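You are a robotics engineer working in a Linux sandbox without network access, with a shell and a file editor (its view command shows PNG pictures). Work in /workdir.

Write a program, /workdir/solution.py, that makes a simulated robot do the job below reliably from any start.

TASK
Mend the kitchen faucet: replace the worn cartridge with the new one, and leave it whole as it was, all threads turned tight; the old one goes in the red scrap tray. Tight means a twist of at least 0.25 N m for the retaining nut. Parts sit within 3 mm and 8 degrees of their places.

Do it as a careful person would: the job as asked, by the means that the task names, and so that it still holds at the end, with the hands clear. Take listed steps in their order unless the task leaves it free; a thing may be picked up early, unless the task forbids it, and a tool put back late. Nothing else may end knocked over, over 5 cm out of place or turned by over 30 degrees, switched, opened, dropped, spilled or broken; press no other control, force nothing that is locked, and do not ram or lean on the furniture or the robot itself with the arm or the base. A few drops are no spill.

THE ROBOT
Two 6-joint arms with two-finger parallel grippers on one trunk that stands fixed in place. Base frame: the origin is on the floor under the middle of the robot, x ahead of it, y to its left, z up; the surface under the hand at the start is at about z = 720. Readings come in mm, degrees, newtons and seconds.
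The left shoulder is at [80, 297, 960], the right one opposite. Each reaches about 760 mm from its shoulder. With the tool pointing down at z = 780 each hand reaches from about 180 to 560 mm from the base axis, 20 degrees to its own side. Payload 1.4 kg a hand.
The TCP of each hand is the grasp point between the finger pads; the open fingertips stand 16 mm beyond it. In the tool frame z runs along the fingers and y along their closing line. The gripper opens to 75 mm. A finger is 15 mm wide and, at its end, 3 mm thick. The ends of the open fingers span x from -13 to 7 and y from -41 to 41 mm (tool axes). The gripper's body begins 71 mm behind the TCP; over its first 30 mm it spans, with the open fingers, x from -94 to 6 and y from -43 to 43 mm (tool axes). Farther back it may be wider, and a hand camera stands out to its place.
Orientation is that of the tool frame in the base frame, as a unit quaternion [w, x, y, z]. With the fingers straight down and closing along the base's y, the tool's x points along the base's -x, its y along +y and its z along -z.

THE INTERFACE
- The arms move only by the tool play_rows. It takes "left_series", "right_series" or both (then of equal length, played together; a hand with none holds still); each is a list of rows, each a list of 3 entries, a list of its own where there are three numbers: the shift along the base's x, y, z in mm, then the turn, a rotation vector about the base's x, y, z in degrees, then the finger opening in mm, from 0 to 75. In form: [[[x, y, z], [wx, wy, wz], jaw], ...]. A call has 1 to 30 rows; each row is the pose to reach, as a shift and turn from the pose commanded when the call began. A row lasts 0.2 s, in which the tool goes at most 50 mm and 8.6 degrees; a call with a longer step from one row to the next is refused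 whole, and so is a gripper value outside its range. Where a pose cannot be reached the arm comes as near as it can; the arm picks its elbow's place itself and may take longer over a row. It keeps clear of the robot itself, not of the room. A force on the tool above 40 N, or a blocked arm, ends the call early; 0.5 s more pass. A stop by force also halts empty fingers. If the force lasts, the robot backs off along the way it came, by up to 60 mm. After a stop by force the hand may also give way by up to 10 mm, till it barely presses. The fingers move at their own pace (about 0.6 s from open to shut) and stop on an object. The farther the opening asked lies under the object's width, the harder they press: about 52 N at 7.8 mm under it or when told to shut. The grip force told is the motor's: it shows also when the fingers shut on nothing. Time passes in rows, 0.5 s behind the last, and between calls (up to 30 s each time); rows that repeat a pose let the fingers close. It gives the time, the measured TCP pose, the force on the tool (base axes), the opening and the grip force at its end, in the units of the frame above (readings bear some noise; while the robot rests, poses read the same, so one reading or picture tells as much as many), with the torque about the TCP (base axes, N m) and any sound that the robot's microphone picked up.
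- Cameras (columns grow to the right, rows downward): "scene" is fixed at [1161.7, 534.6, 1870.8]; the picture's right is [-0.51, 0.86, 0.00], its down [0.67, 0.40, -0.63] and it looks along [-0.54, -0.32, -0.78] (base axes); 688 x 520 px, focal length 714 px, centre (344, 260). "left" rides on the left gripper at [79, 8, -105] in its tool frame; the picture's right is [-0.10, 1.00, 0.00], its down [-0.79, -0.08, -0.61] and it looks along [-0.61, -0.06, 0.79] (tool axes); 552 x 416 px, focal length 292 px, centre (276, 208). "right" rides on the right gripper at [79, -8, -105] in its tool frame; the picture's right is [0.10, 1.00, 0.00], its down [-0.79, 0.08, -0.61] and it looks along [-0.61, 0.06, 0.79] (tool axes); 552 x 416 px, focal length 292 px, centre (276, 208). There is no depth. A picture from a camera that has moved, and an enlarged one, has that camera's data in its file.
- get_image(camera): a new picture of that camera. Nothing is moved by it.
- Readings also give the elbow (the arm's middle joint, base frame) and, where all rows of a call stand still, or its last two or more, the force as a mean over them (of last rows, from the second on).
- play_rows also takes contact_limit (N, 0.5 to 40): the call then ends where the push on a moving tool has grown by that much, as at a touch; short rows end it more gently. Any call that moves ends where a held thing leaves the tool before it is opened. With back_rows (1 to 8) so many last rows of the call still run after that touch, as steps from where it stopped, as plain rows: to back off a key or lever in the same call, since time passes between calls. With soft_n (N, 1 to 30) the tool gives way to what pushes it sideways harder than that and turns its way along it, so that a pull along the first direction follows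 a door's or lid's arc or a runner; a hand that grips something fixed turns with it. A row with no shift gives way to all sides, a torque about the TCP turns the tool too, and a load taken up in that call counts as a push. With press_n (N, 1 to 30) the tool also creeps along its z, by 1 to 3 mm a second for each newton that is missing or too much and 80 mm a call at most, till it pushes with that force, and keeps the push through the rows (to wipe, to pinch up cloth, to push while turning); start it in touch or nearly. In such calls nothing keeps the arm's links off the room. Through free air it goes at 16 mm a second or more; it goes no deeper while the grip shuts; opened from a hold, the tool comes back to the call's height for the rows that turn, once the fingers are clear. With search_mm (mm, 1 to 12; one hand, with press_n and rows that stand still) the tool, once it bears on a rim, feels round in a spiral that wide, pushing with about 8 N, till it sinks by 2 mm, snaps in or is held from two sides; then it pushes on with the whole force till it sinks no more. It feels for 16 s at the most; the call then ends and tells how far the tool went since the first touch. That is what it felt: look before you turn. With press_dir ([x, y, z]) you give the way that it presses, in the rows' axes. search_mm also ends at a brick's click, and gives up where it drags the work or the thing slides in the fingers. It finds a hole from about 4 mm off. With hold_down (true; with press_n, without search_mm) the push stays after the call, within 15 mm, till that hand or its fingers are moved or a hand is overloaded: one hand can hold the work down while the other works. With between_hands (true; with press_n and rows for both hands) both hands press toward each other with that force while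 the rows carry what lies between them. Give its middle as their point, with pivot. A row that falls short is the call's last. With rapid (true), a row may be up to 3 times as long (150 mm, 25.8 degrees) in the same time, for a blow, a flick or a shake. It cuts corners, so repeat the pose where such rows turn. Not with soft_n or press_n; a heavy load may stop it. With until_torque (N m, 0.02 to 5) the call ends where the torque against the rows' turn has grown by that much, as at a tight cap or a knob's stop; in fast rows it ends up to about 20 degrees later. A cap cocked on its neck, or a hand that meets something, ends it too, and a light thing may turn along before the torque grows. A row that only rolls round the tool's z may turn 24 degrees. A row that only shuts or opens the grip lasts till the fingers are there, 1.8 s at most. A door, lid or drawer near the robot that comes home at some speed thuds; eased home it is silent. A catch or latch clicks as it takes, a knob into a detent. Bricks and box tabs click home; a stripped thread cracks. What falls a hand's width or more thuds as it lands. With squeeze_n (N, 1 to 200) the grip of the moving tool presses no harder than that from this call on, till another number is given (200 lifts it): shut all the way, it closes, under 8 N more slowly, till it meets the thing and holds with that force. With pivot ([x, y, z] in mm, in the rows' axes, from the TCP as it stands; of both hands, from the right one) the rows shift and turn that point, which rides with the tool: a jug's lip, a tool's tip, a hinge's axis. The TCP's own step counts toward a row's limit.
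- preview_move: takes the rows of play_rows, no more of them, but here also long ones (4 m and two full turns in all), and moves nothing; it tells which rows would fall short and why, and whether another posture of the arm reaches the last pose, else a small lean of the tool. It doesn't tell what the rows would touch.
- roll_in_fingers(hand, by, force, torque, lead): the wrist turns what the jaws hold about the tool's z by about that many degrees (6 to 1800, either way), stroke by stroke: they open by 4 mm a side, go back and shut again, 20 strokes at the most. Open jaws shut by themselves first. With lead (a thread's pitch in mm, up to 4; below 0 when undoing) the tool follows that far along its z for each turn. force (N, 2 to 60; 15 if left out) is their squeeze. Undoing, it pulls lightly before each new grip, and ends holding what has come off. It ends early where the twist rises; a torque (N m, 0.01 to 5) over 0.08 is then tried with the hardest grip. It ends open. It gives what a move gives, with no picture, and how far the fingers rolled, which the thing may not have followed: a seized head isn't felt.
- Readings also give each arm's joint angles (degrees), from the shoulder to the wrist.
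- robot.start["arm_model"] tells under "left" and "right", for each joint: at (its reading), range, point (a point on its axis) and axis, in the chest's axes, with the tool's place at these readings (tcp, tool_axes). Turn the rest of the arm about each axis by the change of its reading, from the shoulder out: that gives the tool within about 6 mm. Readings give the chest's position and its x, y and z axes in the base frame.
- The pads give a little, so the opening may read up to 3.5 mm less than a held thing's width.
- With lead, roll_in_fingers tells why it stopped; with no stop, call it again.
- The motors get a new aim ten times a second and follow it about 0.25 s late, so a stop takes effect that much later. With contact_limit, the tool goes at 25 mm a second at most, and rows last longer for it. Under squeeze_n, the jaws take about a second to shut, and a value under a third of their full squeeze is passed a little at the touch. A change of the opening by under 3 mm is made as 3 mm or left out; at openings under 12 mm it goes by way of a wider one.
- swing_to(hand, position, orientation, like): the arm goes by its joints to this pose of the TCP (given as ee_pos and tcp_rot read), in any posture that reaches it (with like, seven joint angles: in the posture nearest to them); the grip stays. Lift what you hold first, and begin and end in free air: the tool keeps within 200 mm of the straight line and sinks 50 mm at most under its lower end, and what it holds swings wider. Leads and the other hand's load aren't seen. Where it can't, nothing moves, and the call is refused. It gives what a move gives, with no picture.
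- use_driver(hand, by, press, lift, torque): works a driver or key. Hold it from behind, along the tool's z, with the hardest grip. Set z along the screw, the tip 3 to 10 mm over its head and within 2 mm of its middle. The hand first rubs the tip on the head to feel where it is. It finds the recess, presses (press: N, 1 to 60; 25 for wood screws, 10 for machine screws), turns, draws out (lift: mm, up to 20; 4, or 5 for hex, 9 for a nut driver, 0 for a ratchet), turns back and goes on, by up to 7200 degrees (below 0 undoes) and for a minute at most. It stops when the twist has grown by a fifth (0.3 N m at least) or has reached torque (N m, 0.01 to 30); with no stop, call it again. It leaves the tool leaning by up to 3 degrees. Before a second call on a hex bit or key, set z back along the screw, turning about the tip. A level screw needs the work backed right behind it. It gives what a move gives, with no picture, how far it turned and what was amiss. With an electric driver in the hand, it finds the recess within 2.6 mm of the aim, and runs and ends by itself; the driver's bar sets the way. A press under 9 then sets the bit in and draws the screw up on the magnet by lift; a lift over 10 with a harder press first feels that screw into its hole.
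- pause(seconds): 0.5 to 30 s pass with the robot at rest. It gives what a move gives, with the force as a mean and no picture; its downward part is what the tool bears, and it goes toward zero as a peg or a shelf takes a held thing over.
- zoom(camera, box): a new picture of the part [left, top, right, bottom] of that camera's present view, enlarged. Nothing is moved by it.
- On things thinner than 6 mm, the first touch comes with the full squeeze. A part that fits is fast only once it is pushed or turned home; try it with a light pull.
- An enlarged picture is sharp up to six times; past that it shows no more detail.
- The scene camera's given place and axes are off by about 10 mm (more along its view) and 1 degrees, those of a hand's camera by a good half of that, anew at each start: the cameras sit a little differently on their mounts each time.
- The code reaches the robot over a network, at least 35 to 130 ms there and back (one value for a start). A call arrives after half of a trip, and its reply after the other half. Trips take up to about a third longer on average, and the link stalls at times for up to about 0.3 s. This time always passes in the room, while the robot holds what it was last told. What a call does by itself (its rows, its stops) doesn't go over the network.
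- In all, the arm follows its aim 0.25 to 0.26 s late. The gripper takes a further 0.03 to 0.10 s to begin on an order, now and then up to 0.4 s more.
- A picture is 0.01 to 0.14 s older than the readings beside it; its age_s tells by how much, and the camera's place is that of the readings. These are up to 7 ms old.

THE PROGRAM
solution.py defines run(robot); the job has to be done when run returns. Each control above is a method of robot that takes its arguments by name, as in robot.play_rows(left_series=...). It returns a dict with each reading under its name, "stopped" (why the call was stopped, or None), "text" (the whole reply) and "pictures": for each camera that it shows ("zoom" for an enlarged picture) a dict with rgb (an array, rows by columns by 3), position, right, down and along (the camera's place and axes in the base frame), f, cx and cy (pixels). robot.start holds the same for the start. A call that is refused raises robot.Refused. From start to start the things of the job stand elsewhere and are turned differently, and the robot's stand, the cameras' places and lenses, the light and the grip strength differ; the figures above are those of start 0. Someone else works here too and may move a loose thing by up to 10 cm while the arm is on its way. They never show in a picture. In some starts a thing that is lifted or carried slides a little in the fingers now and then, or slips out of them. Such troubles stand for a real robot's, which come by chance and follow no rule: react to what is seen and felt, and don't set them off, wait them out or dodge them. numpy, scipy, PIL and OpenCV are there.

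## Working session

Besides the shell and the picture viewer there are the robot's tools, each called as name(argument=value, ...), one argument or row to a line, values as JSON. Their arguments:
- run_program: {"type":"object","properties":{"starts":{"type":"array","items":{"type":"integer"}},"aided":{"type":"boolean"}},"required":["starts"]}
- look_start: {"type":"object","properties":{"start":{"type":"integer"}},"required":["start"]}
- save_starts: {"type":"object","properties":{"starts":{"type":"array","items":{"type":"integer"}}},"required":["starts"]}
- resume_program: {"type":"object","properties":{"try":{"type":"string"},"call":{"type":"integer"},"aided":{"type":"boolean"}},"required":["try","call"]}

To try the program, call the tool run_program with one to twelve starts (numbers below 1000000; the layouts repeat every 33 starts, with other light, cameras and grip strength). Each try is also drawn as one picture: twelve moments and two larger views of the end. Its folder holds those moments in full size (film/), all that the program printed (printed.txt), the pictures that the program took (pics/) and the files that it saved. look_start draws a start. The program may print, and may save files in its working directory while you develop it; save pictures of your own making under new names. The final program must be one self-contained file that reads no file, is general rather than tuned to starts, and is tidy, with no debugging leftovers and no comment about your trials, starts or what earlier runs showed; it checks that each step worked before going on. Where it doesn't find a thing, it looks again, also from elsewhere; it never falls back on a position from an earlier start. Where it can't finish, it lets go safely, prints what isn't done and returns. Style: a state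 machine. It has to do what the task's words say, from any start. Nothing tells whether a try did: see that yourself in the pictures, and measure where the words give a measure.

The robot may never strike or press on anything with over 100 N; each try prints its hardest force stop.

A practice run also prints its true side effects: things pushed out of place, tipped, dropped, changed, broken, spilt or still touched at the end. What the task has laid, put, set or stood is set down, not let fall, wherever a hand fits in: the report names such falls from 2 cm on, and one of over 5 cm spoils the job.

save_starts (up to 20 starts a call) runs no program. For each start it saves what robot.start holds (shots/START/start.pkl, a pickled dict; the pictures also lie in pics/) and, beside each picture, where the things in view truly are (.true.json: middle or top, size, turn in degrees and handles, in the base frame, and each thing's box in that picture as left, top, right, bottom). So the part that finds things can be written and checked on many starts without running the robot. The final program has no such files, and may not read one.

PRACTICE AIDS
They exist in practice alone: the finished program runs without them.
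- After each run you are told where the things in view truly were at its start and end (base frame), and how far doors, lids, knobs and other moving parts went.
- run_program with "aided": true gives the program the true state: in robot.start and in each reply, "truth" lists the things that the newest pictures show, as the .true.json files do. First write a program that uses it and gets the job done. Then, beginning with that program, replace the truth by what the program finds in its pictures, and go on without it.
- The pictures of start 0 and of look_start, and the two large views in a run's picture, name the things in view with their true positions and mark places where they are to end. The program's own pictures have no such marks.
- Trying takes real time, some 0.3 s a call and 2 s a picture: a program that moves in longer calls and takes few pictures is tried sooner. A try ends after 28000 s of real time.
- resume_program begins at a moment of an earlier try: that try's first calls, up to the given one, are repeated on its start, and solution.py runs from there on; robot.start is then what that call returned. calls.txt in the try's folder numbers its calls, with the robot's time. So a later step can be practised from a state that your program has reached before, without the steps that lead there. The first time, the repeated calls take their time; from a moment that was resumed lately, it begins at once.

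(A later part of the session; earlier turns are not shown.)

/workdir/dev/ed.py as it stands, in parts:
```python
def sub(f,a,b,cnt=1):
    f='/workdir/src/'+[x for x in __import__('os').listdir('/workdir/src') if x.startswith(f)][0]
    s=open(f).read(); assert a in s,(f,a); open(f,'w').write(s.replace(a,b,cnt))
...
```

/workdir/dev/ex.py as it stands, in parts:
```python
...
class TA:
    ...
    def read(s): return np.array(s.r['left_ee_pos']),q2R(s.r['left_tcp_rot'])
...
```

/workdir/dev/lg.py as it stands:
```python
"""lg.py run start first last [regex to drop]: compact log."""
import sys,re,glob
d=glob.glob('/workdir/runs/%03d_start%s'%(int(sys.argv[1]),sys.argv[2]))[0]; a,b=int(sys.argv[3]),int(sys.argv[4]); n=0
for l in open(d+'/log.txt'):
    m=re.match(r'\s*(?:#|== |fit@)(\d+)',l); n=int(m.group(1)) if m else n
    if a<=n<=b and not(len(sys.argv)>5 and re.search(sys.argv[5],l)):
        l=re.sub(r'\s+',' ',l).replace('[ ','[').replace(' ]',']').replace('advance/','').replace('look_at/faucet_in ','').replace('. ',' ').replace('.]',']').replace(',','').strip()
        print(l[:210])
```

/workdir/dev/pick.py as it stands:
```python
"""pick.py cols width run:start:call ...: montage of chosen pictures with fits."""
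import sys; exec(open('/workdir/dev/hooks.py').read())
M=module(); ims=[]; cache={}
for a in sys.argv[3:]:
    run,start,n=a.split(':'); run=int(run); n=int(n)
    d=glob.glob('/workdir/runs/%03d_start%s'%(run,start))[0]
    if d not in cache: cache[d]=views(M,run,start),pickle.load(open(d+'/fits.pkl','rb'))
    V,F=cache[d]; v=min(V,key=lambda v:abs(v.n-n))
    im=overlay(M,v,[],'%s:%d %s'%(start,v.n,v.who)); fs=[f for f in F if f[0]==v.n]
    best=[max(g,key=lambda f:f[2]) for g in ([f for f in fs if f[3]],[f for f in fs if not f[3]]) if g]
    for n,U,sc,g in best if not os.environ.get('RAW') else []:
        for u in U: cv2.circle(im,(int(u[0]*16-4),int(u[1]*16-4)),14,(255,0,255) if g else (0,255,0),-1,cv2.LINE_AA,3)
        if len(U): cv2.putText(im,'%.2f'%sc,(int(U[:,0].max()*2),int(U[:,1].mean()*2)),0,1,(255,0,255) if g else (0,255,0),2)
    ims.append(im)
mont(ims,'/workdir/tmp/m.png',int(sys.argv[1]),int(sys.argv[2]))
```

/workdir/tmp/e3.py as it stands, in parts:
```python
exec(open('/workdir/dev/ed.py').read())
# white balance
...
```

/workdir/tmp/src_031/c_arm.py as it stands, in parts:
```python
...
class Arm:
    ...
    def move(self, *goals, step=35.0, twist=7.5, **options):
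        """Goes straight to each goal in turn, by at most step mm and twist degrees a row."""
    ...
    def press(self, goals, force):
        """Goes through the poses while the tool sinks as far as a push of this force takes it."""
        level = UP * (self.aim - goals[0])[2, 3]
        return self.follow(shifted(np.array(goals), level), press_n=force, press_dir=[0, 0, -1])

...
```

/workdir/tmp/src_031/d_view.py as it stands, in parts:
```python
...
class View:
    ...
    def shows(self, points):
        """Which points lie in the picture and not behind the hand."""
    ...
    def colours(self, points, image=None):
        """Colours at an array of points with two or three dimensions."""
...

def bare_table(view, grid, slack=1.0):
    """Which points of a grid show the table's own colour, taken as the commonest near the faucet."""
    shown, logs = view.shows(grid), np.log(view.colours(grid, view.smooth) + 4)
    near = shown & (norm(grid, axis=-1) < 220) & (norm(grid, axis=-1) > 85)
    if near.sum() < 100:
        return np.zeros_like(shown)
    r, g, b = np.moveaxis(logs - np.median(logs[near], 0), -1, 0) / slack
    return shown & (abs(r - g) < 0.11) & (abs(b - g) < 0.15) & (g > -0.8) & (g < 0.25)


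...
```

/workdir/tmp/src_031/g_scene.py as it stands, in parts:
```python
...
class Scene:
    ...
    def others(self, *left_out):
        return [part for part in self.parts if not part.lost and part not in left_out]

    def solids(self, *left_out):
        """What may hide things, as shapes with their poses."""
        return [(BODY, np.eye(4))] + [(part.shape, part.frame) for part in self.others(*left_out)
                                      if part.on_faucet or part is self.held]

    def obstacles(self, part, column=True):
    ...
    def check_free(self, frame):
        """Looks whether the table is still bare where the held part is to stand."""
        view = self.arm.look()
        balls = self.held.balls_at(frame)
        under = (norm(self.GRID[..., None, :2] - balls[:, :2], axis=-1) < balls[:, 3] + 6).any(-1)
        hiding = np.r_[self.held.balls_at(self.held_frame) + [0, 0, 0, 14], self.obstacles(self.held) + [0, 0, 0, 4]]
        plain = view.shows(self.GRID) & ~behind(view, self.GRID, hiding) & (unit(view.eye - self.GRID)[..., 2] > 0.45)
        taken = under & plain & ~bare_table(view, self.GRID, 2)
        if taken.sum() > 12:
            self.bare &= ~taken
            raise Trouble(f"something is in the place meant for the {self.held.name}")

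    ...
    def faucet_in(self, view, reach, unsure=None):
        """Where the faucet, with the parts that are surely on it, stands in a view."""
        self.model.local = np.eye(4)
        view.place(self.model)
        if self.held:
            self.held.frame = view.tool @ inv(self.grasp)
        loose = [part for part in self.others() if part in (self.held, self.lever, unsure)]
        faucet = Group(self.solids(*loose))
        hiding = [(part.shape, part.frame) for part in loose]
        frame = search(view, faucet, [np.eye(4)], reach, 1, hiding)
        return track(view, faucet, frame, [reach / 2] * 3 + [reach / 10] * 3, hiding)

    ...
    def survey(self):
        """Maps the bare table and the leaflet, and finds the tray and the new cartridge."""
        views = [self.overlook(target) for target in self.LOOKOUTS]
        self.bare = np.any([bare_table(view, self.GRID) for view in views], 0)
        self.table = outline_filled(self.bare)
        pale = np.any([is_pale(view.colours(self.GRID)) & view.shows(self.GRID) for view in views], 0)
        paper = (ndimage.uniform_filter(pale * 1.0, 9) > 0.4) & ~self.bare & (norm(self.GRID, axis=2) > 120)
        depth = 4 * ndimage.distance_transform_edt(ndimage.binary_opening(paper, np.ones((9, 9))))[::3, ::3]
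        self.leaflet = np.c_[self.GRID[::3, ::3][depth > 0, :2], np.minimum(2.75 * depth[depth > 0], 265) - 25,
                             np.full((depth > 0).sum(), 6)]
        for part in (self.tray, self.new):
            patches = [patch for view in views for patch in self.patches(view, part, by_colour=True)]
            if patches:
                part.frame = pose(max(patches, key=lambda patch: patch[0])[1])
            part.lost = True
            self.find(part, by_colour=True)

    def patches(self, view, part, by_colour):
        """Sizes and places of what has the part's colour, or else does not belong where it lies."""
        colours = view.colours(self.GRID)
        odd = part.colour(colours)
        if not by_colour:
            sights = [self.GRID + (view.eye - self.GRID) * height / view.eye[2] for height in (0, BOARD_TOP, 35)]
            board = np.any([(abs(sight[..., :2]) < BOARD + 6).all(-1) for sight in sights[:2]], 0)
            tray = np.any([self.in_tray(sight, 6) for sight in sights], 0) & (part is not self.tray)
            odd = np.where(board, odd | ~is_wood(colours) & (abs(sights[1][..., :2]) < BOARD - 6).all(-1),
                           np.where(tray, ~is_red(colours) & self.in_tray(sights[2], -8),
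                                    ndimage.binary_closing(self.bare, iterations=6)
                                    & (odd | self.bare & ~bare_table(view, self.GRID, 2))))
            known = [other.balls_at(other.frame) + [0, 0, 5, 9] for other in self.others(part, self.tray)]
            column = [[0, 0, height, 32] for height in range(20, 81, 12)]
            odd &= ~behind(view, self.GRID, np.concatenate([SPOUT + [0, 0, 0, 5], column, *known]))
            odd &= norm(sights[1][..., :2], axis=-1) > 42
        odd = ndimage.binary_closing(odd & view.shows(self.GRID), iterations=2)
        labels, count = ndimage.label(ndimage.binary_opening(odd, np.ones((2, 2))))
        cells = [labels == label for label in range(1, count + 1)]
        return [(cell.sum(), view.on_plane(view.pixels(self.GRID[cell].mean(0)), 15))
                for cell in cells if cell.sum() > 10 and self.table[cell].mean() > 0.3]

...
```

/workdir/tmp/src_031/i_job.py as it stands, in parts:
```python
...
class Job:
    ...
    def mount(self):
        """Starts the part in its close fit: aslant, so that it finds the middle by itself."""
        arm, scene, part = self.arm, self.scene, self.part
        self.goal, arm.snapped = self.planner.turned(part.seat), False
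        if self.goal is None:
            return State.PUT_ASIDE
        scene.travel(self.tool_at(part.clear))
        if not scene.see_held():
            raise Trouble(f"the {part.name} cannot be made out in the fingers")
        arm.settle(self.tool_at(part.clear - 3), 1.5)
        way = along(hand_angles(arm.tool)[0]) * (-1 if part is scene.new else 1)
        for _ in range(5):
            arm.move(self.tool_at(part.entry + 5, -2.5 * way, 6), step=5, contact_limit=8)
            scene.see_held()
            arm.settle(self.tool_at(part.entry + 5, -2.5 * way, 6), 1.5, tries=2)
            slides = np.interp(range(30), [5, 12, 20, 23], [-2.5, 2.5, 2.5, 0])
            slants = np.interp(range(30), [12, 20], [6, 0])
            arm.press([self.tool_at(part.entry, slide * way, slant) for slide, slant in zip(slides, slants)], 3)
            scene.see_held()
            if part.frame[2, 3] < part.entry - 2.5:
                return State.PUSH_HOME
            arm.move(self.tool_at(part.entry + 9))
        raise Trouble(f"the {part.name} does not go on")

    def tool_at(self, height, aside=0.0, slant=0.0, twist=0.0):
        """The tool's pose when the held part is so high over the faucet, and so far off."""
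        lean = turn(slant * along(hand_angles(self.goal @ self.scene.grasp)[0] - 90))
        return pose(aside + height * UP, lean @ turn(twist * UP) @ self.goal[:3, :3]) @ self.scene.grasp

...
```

View /workdir/tmp/m.png

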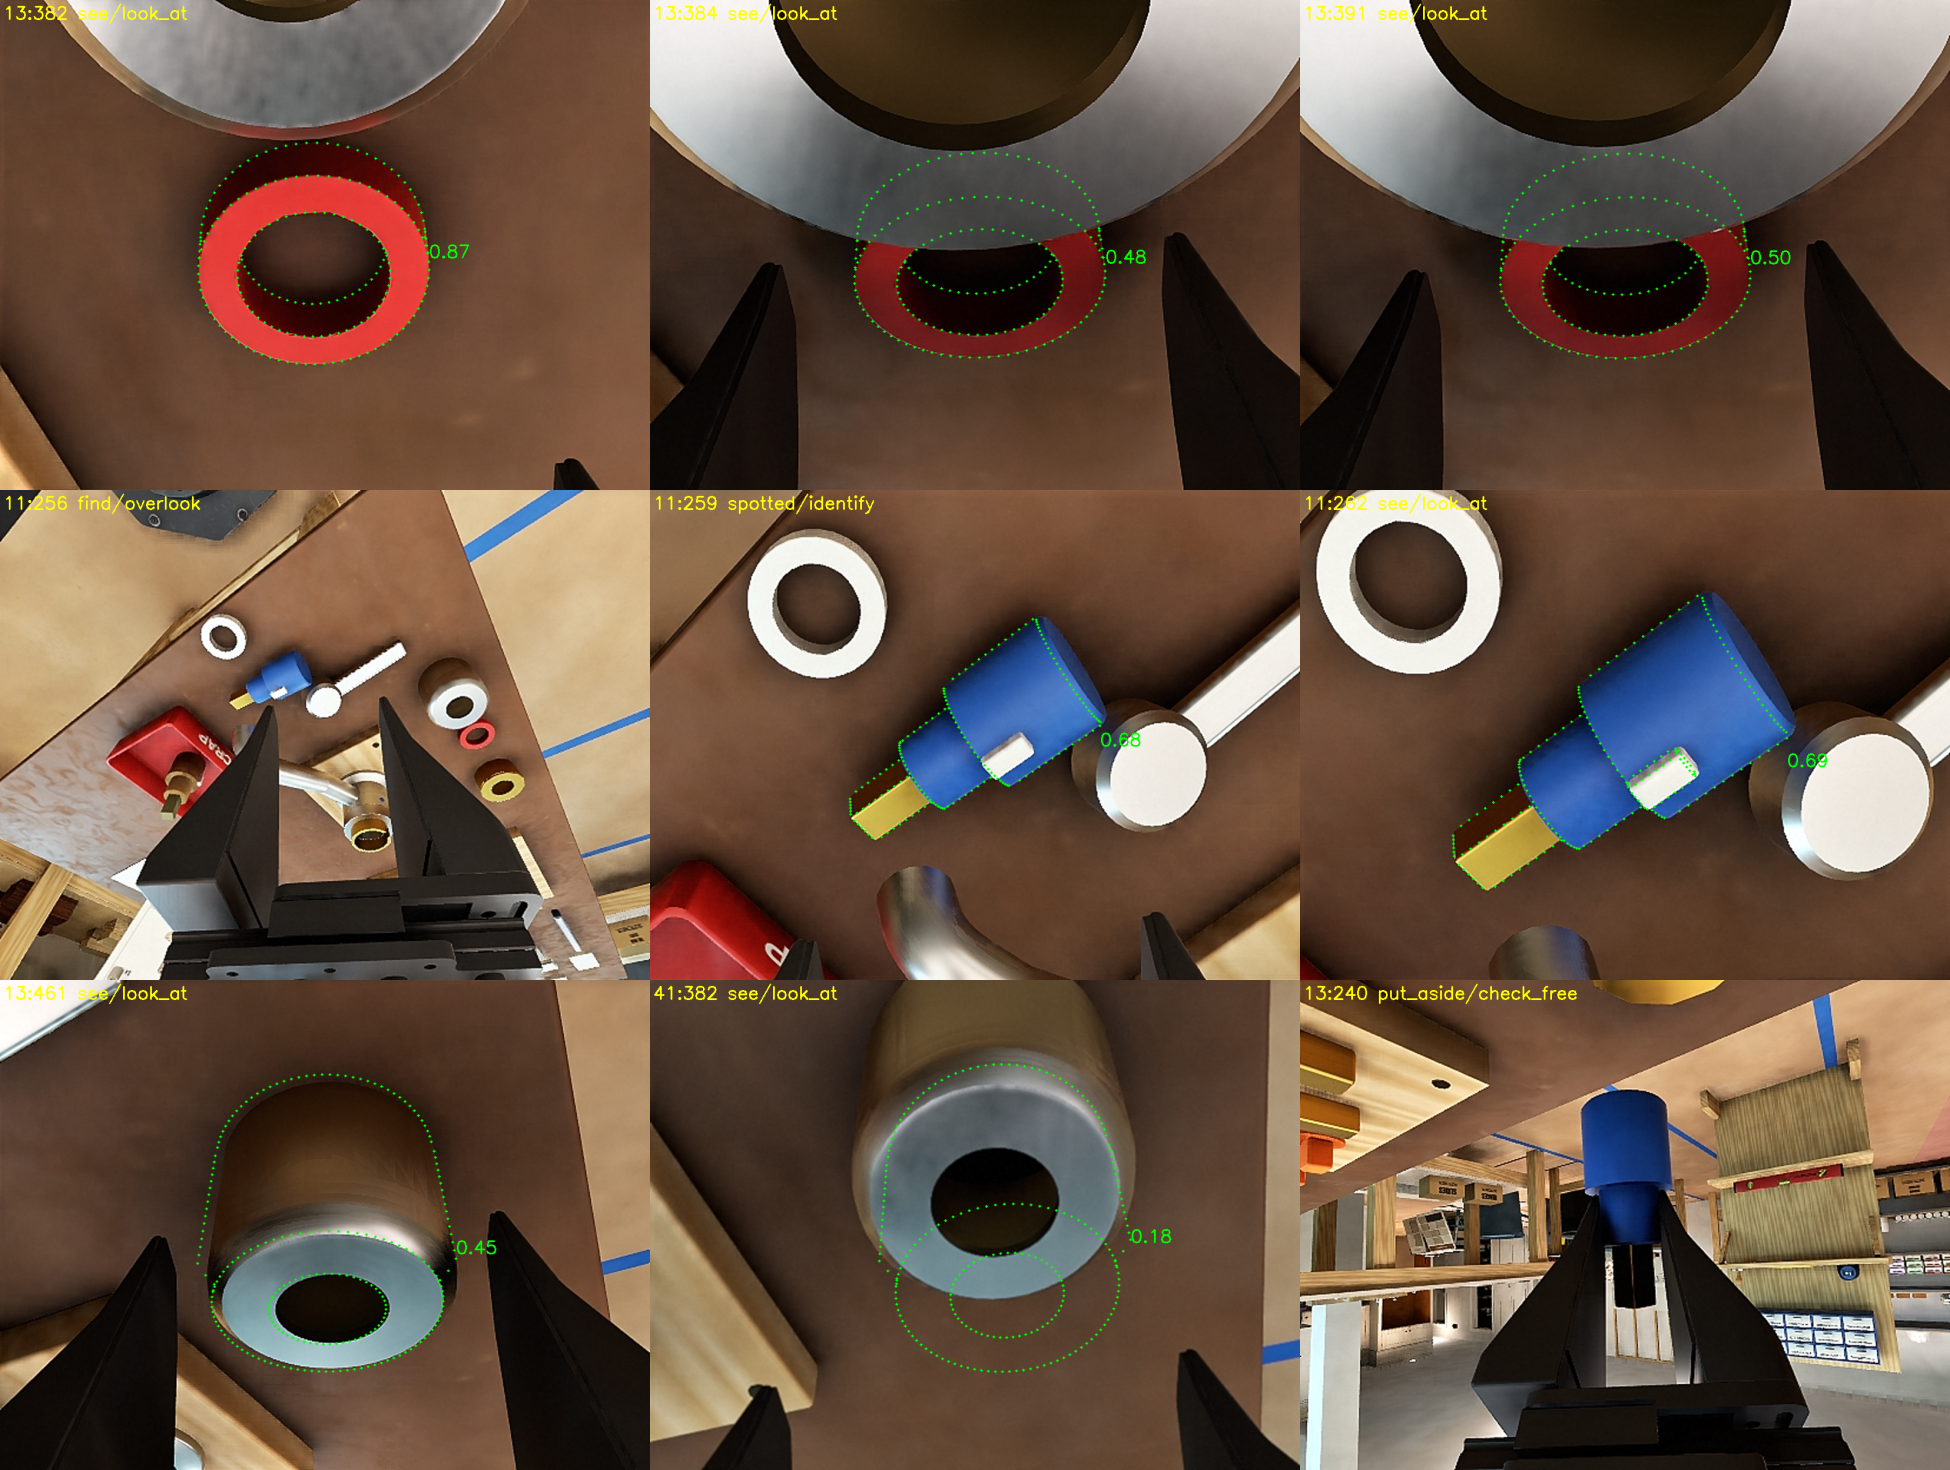

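```bash
cd /workdir; python dev/lg.py 31 13 457 468; echo; python dev/lg.py 31 13 236 246;  echo; python dev/lg.py 31 72 228 285 'group|settle|cartridge_turn'
```

```text
fit@457 group [2.25 -1.7 1.05] [-0 -0.2 -0.3] score 0.72 n 533
fit@457 find/see [1.7 -0.42 103.82] [89.9 -0.4 -1.4] score 0.76 n 95
== 457 NEXT_STEP limit ring [cpu 79]
== 457 TAKE dome [cpu 79]
#458 814s take p [-100.4 142.8 96.7] [-20.1 12.4 0.2] e [0.7 -0.2 1.9] F [-1.4 0.0 -0.1] Mz 0.03 gap 74.8
fit@459 take/see [-93.54 139.49 3.84] [109.7 -0 -0.1] score 0.52 n 219
#460 817s take p [-95.4 140.9 42] [-20.3 12 -0] e [-0 0.8 1.4] F [-0.3 0.2 0.1] Mz 0.0 gap 74.8
fit@461 take/see [-93.66 139.78 2.2] [109.7 -0.5 0.2] score 0.45 n 219
!! TROUBLE Trouble('the dome is not where it was')
== 461 RECOVER dome [cpu 80]
#462 819s grip/rest p [-95.5 141 41.9] [-20.3 12 -0] e [-0.1 0.9 1.3] F [-0.4 -1.3 0.8] Mz -0.01 gap 74.8
#463 820s recover/back_off p [-101.6 142.7 95.4] [-20.3 12 -0.1] e [0.1 0.4 -1.4] F [0.2 0.8 -0.5] Mz 0.01 gap 74.8
== 463 CHECK dome [cpu 80]
fit@464 find/see [-88.5 139.33 -0.13] [109.7 -0.4 0.2] score 0.88 n 220
== 464 TAKE dome [cpu 80]
#465 823s take p [-99.7 141.9 90.3] [-20.5 15.5 0.2] e [-1.4 -0.7 0.7] F [-0.4 0.6 0.4] Mz -0.02 gap 74.8
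fit@466 take/see [-88.81 139.92 -1.45] [109.7 -0.7 0.4] score 0.88 n 220
#467 827s take p [-91.5 140.4 35.2] [-20.4 15.3 0.1] e [-0.3 -0.2 -0.1] F [-0.7 0.0 0.4] Mz 0.04 gap 74.8
fit@468 take/see [-89.81 140.08 -1.09] [109.7 -0.7 0.4] score 0.83 n 219

#236 416s grip/rest p [114.1 -162.6 54.6] [-29.7 48.4 -0.7] e [-0.4 0.2 -1] F [-1.8 0.7 -1.1] Mz 0.01 gap 23.1
== 236 LIFT new cartridge [cpu 50]
#237 418s lift p [112.5 -161.5 74.2] [-29.7 48 -0.5] e [-2 1.3 -7.3] F [0.4 -0.1 -1.6] Mz 0.02 gap 23.1
fit@238 lift/see_held [120.67 -166.87 23.21] [-79.9 -1.4 1.2] score 0.54 n 158
fit@238 lift/see_held [120.21 -166.6 24.53] [-79.8 -1.3 1] score 0.58 n 156
fit@238 lift/see_held [120.21 -166.57 24.17] [-80 -0.6 0.3] score 0.62 n 157
== 238 MOUNT new cartridge [cpu 51]
== 238 PUT_ASIDE new cartridge [cpu 51]
#239 424s put_aside p [138.2 152.2 92.1] [59.6 46.8 -0.2] e [-1.2 -0.2 -0.9] F [1.2 0.2 -0.8] Mz 0.0 gap 23.1
!! TROUBLE Trouble('something is in the place meant for the new cartridge')
== 240 RECOVER new cartridge [cpu 52]
== 240 LIFT new cartridge [cpu 52]
fit@241 lift/see_held [142.86 159.63 41.62] [11.1 0.4 -0.6] score 0.76 n 185
== 241 MOUNT new cartridge [cpu 52]
== 241 PUT_ASIDE new cartridge [cpu 52]
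#242 429s put_aside p [167 155.5 92.2] [38.4 47.3 0.3] e [-1.9 0.8 -0.8] F [-1.4 0.6 -0.3] Mz 0.0 gap 23.1
!! TROUBLE Trouble('something is in the place meant for the new cartridge')
== 243 RECOVER new cartridge [cpu 53]
== 243 LIFT new cartridge [cpu 53]
fit@244 lift/see_held [173.92 160.48 41.79] [-8.9 0.4 -0.2] score 0.65 n 187
== 244 MOUNT new cartridge [cpu 53]
== 244 PUT_ASIDE new cartridge [cpu 53]
#245 434s put_aside p [-119.2 73.3 91.3] [37.1 47.3 0.5] e [-0.1 -1.5 -1.7] F [-0.9 0.6 0.5] Mz -0.01 gap 23.1

#230 446s mount p [0.2 9.7 147.1] [-90.2 42.2 0.5] e [0.1 0.1 0.1] F [-0.9 -0.4 -0.7] Mz 0.03 gap 23.0
fit@231 mount/see_held [-0.83 -1.66 93.06] [90.2 5.2 -0.1] score 0.66 n 233
#232 453s mount/press p [0.1 3.7 142.3] [-90.6 38 0.5] e [-0.3 -3 -5.8] F [1.0 1.4 2.2] Mz -0.03 gap 23.0
fit@233 mount/see_held [-0.07 -2.65 87.58] [90.1 1.3 -0.4] score 0.65 n 232
#234 455s mount p [-0.3 4 152.8] [-90.7 37.1 0.5] e [-0.5 -2.6 0.7] F [1.6 -0.2 -0.5] Mz 0.01 gap 23.0
#235 456s mount p [-0.5 10.1 147.9] [-90.4 42.5 0.2] e [-0.7 0.2 0.8] F [0.1 0.6 0.3] Mz 0.02 gap 23.0
fit@236 mount/see_held [-1.7 -3.67 93.21] [89.8 5.4 0.1] score 0.66 n 234
#238 464s mount/press p [0.9 4.4 142.1] [-90.7 37.9 0.4] e [0.5 -2.2 -6] F [0.3 0.5 3.0] Mz -0.04 gap 23.0
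fit@239 mount/see_held [0.56 -2.06 87.42] [89.9 1.2 -0.4] score 0.66 n 232
#240 466s mount p [0.2 4.9 151.2] [-90.9 37.4 0.4] e [-0.1 -1.7 -0.9] F [0.2 -0.2 -1.9] Mz 0.01 gap 23.0
#241 467s mount p [0.4 10 149.6] [-90.1 42.2 0.2] e [0.3 0.1 2.5] F [0.6 -0.2 -0.6] Mz 0.04 gap 23.0
fit@242 mount/see_held [-0.97 -4.27 95.44] [90.1 5.3 0.2] score 0.67 n 233
#245 476s mount/press p [0.5 3.3 141.7] [-90.4 38.2 0.2] e [0.1 -3.5 -6.4] F [2.2 1.7 7.1] Mz 0.01 gap 23.0
fit@246 mount/see_held [-0.18 -2.85 87.48] [90.2 1.3 -0.1] score 0.64 n 232
#247 478s mount p [0.6 4.6 151.5] [-90.4 37.4 0.3] e [0.3 -2.1 -0.7] F [1.0 0.4 0.2] Mz 0.0 gap 23.0
#248 479s mount p [1.4 9.9 146.8] [-90.4 42.8 0.1] e [1.2 -0.1 -0.3] F [-2.0 -0.3 -1.0] Mz 0.0 gap 23.0
fit@249 mount/see_held [0.26 -4.28 92.18] [89.7 5.5 0.1] score 0.66 n 235
#252 488s mount/press p [0.6 4.8 141.9] [-90.6 38.5 0.7] e [0.1 -2.1 -6.4] F [-0.4 1.6 3.3] Mz -0.05 gap 23.0
fit@253 mount/see_held [0.04 -2.31 87.36] [90.1 1.8 -0.6] score 0.64 n 232
#254 490s mount p [1.9 6.5 153.8] [-90.9 37.7 0.8] e [1.7 -0.3 1.6] F [-2.8 0.8 -0.3] Mz -0.01 gap 23.0
#255 491s mount p [0.9 10.5 148.2] [-90.5 42.6 0.3] e [0.8 0.5 1.1] F [-1.7 -0.8 -0.9] Mz 0.01 gap 23.0
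fit@256 mount/see_held [-0.53 -3.44 93.45] [89.9 5.4 0] score 0.64 n 234
#259 501s mount/press p [0.7 4.1 142] [-91.1 39 0.5] e [0.2 -2.8 -6.4] F [-1.5 0.8 1.7] Mz -0.02 gap 23.0
fit@260 mount/see_held [-0 -3.71 87.31] [89.7 2.1 -0.4] score 0.64 n 233
#261 502s mount p [1.8 5.5 152.1] [-91.3 37.9 0.7] e [1.4 -1.3 -0.2] F [-2.1 0.0 -0.4] Mz -0.01 gap 23.0
!! TROUBLE Trouble('the new cartridge does not go on')
== 261 RECOVER new cartridge [cpu 68]
== 261 LIFT new cartridge [cpu 68]
#262 503s lift p [1.6 5.5 153.4] [-91.1 38 0.5] e [1.1 -1.3 -0.9] F [-1.2 0.3 -0.7] Mz -0.05 gap 23.0
fit@263 lift/see_held [1.04 -2.81 97.7] [89.4 1.2 -0.2] score 0.67 n 233
== 263 PUT_ASIDE new cartridge [cpu 69]
#264 509s put_aside p [43.7 -168.3 92.5] [-89.7 37.2 -1.2] e [-4.6 0.9 -6.2] F [3.4 -2.4 -0.9] Mz -0.04 gap 23.0
fit@266 set_down/see_held [44.25 -177.02 39.16] [90.1 1.4 0.4] score 0.67 n 232
#267 512s put_aside/set_down p [47.6 -170.5 64.1] [-91 36.4 0.2] e [-0.7 -0.7 -0.9] F [3.0 0.0 0.1] Mz -0.04 gap 23.0
#268 515s set_down/press p [50.5 -170.6 53.7] [-91.2 36.7 0.7] e [2.2 -0.9 -11.1] F [-0.6 0.9 2.7] Mz 0.0 gap 23.0
== 268 RELEASE new cartridge [cpu 71]
#269 516s release/let_go p [50.5 -171 54.4] [-91.3 36.6 0.8] e [2.2 -1.3 0.8] F [-2.2 1.3 0.7] Mz 0.05 gap 23.0
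#270 517s grip/rest p [51 -171.2 54.7] [-91.3 36.7 0.9] e [2.7 -1.5 1.1] F [0.4 -0.8 0.8] Mz -0.01 gap 44.0
#271 519s release/back_off p [52.4 -151.4 104] [-91.3 36.3 1.1] e [3.9 -0.5 -0.5] F [-2.1 0.2 0.0] Mz 0.04 gap 44.0
== 271 CHECK new cartridge [cpu 71]
fit@272 find/see [52.32 -176.8 -0.27] [90.1 0.4 0.2] score 0.85 n 307
== 272 TAKE new cartridge [cpu 71]
#273 524s take p [37.7 -169.7 105.6] [-20.7 24.3 0.1] e [0.5 0.7 -3.1] F [2.6 -0.8 -0.7] Mz 0.02 gap 44.0
fit@274 take/see [51.3 -175.84 0.51] [90.5 0 0] score 0.80 n 289
#275 528s take p [47.9 -175.1 60] [-19.9 24.5 0.4] e [1 -0.9 2.1] F [-1.1 1.8 -0.6] Mz 0.0 gap 44.0
fit@276 take/see [50.97 -176.39 -1.59] [89.9 0 0.3] score 0.71 n 289
#281 534s grip/rest p [47.2 -174.7 52.8] [-20.1 23.4 -0.1] e [-0.7 0.5 -0.5] F [-2.4 1.6 0.0] Mz 0.01 gap 23.0
== 281 LIFT new cartridge [cpu 73]
#282 536s lift p [45.3 -173.6 77.8] [-20.1 23.1 -0.1] e [-2.6 1.6 -4] F [2.2 -1.0 -1.5] Mz -0.01 gap 23.0
fit@283 lift/see_held [48.64 -175.62 24.1] [89 -0.1 0.7] score 0.69 n 220
== 283 MOUNT new cartridge [cpu 73]
#284 540s mount p [-6.6 2.2 153.6] [-18.9 23.1 -0.2] e [-2.1 0.6 -1.5] F [0.9 0.2 0.4] Mz 0.05 gap 23.0
fit@285 mount/see_held [-5.72 -0.42 99.67] [90 0.1 0.8] score 0.68 n 223
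```

```bash
cd /workdir; python dev/pick.py 4 490 31:13:243 31:14:237 31:40:69 31:72:240 31:72:243 31:72:245 31:72:250 31:72:260
```

```text
(no output)
```

View /workdir/tmp/m.png

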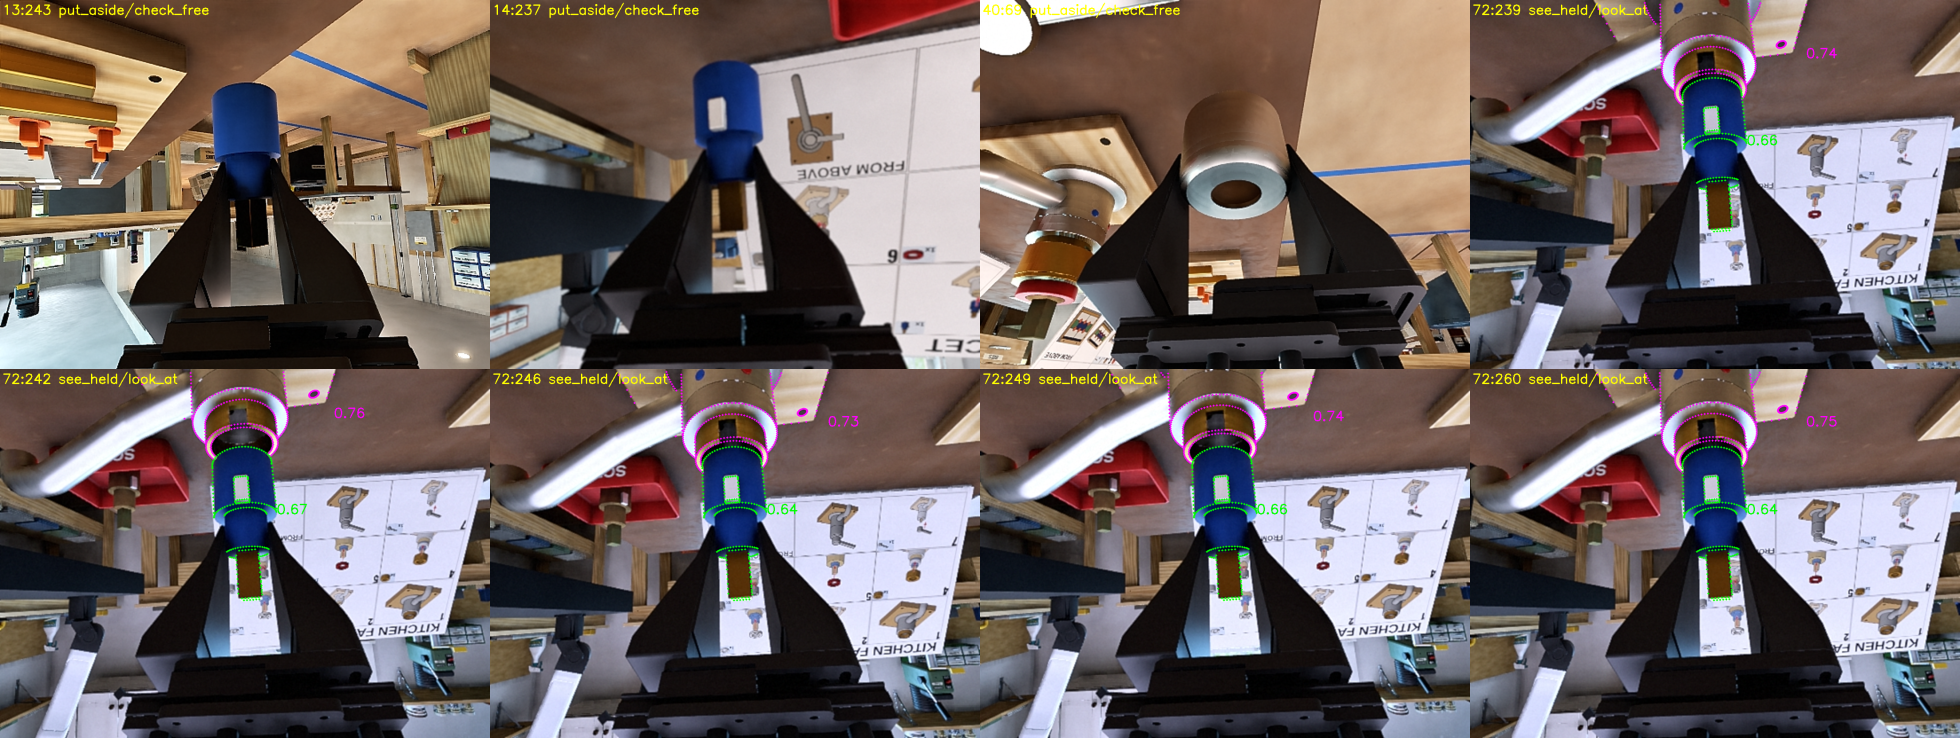

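```bash
cd /workdir; cat dev/ed.py; cat > tmp/e1.py <<'X'
exec(open('/workdir/dev/ed.py').read())
# --- occlusion by all known parts
sub('g','''        return [(BODY, np.eye(4))] + [(part.shape, part.frame) for part in self.others(*left_out)
                                      if part.on_faucet or part is self.held]
''','''        return [(BODY, np.eye(4))] + [(part.shape, part.frame) for part in self.others(*left_out, self.tray)]
''')
sub('g','''        loose = [part for part in self.others() if part in (self.held, self.lever, unsure)]
''','''        loose = [part for part in self.others(self.tray)
                 if part in (self.held, self.lever, unsure) or not part.on_faucet]
''')
# --- the table's colour from a given sample
sub('d','''def bare_table(view, grid, slack=1.0):
    """Which points of a grid show the table's own colour, taken as the commonest near the faucet."""
    shown, logs = view.shows(grid), np.log(view.colours(grid, view.smooth) + 4)
    near = shown & (norm(grid, axis=-1) < 220) & (norm(grid, axis=-1) > 85)
    if near.sum() < 100:
        return np.zeros_like(shown)
    r, g, b = np.moveaxis(logs - np.median(logs[near], 0), -1, 0) / slack
''','''def bare_table(view, grid, sample, slack=1.0):
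    """Which points of a grid show the table's own colour, taken as the commonest in a sample of them."""
    shown, logs = view.shows(grid), np.log(view.colours(grid, view.smooth) + 4)
    if not (shown & sample).any():
        return np.zeros_like(shown)
    r, g, b = np.moveaxis(logs - np.median(logs[shown & sample], 0), -1, 0) / slack
''')
sub('g','''        self.bare = np.any([bare_table(view, self.GRID) for view in views], 0)
''','''        near = abs(norm(self.GRID, axis=2) - 152) < 68
        self.bare = np.any([bare_table(view, self.GRID, near) for view in views], 0)
''')
sub('g','''~bare_table(view, self.GRID, 2))))''','''~bare_table(view, self.GRID, self.bare, 2))))''')
sub('g','''        taken = under & plain & ~bare_table(view, self.GRID, 2)
''','''        around = plain & self.bare & ndimage.binary_dilation(under, iterations=12)
        taken = under & plain & ~bare_table(view, self.GRID, around, 2)
''')
# --- mounting: aim against the miss
sub('i','''        for _ in range(5):
            arm.move(self.tool_at(part.entry + 5, -2.5 * way, 6), step=5, contact_limit=8)''','''        bias = np.zeros(3)
        for _ in range(5):
            arm.move(self.tool_at(part.entry + 5, -2.5 * way, 6), step=5, contact_limit=8)''')
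sub('i','''            arm.press([self.tool_at(part.entry, slide * way, slant) for slide, slant in zip(slides, slants)], 3)
''','''            arm.press([self.tool_at(part.entry, slide * way + bias * min(row / 10, 1), slant)
                       for row, (slide, slant) in enumerate(zip(slides, slants))], 3)
''')
sub('i','''            arm.move(self.tool_at(part.entry + 9))
''','''            bias = np.clip(bias - 0.8 * part.frame[:3, 3], -5, 5) * [1, 1, 0]
            arm.move(self.tool_at(part.entry + 9))
''')
X
python tmp/e1.py; python dev/lg.py 31 13 0 999 | grep -n "dome" | head -5; grep -h "^fit\|fit@" runs/031_start13/log.txt | awk '{print}' | grep -n "find/see" | head -8
```

```text
def sub(f,a,b,cnt=1):
    f='/workdir/src/'+[x for x in __import__('os').listdir('/workdir/src') if x.startswith(f)][0]
    s=open(f).read(); assert a in s,(f,a); open(f,'w').write(s.replace(a,b,cnt))
def cut(f,start,end,new):
    f='/workdir/src/'+[x for x in __import__('os').listdir('/workdir/src') if x.startswith(f)][0]
    s=open(f).read(); a=s.index(start); b=s.index(end,a+1) if end else len(s); open(f,'w').write(s[:a]+new+s[b:])
64:== 55 TAKE dome [cpu 25]
74:== 62 LIFT dome [cpu 27]
78:== 64 PUT_ASIDE dome [cpu 28]
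83:== 69 RELEASE dome [cpu 29]
87:== 72 CHECK dome [cpu 29]
25:    fit@55 find/see  [-160.85   34.72    5.61] [90.1 18.5  0.7] score 0.73 n 208
33:    fit@73 find/see  [-93.56 140.32   4.81] [109.7  -0.   -0. ] score 0.52 n 220
41:    fit@91 find/see  [-16.44 126.73   0.18] [109.8  -0.4   0.3] score 0.85 n 192
51:    fit@189 find/see  [ 96.53 111.66  -0.29] [-10.2  -0.    0. ] score 0.72 n 287
59:    fit@208 find/see  [ 48.45 160.82  -0.85] [109.8  -0.2   0.1] score 0.96 n 192
60:    fit@211 find/see  [ -15.71 -141.72    0.32] [95.3 -0.6 -0.9] score 0.75 n 147
71:    fit@230 find/see  [ -16.08 -140.11    5.14] [99.8  0.5 -0.2] score 0.83 n 289
81:    fit@253 find/see  [-108.94   78.59   -0.08] [-10.4  -0.    0.3] score 0.68 n 265
```

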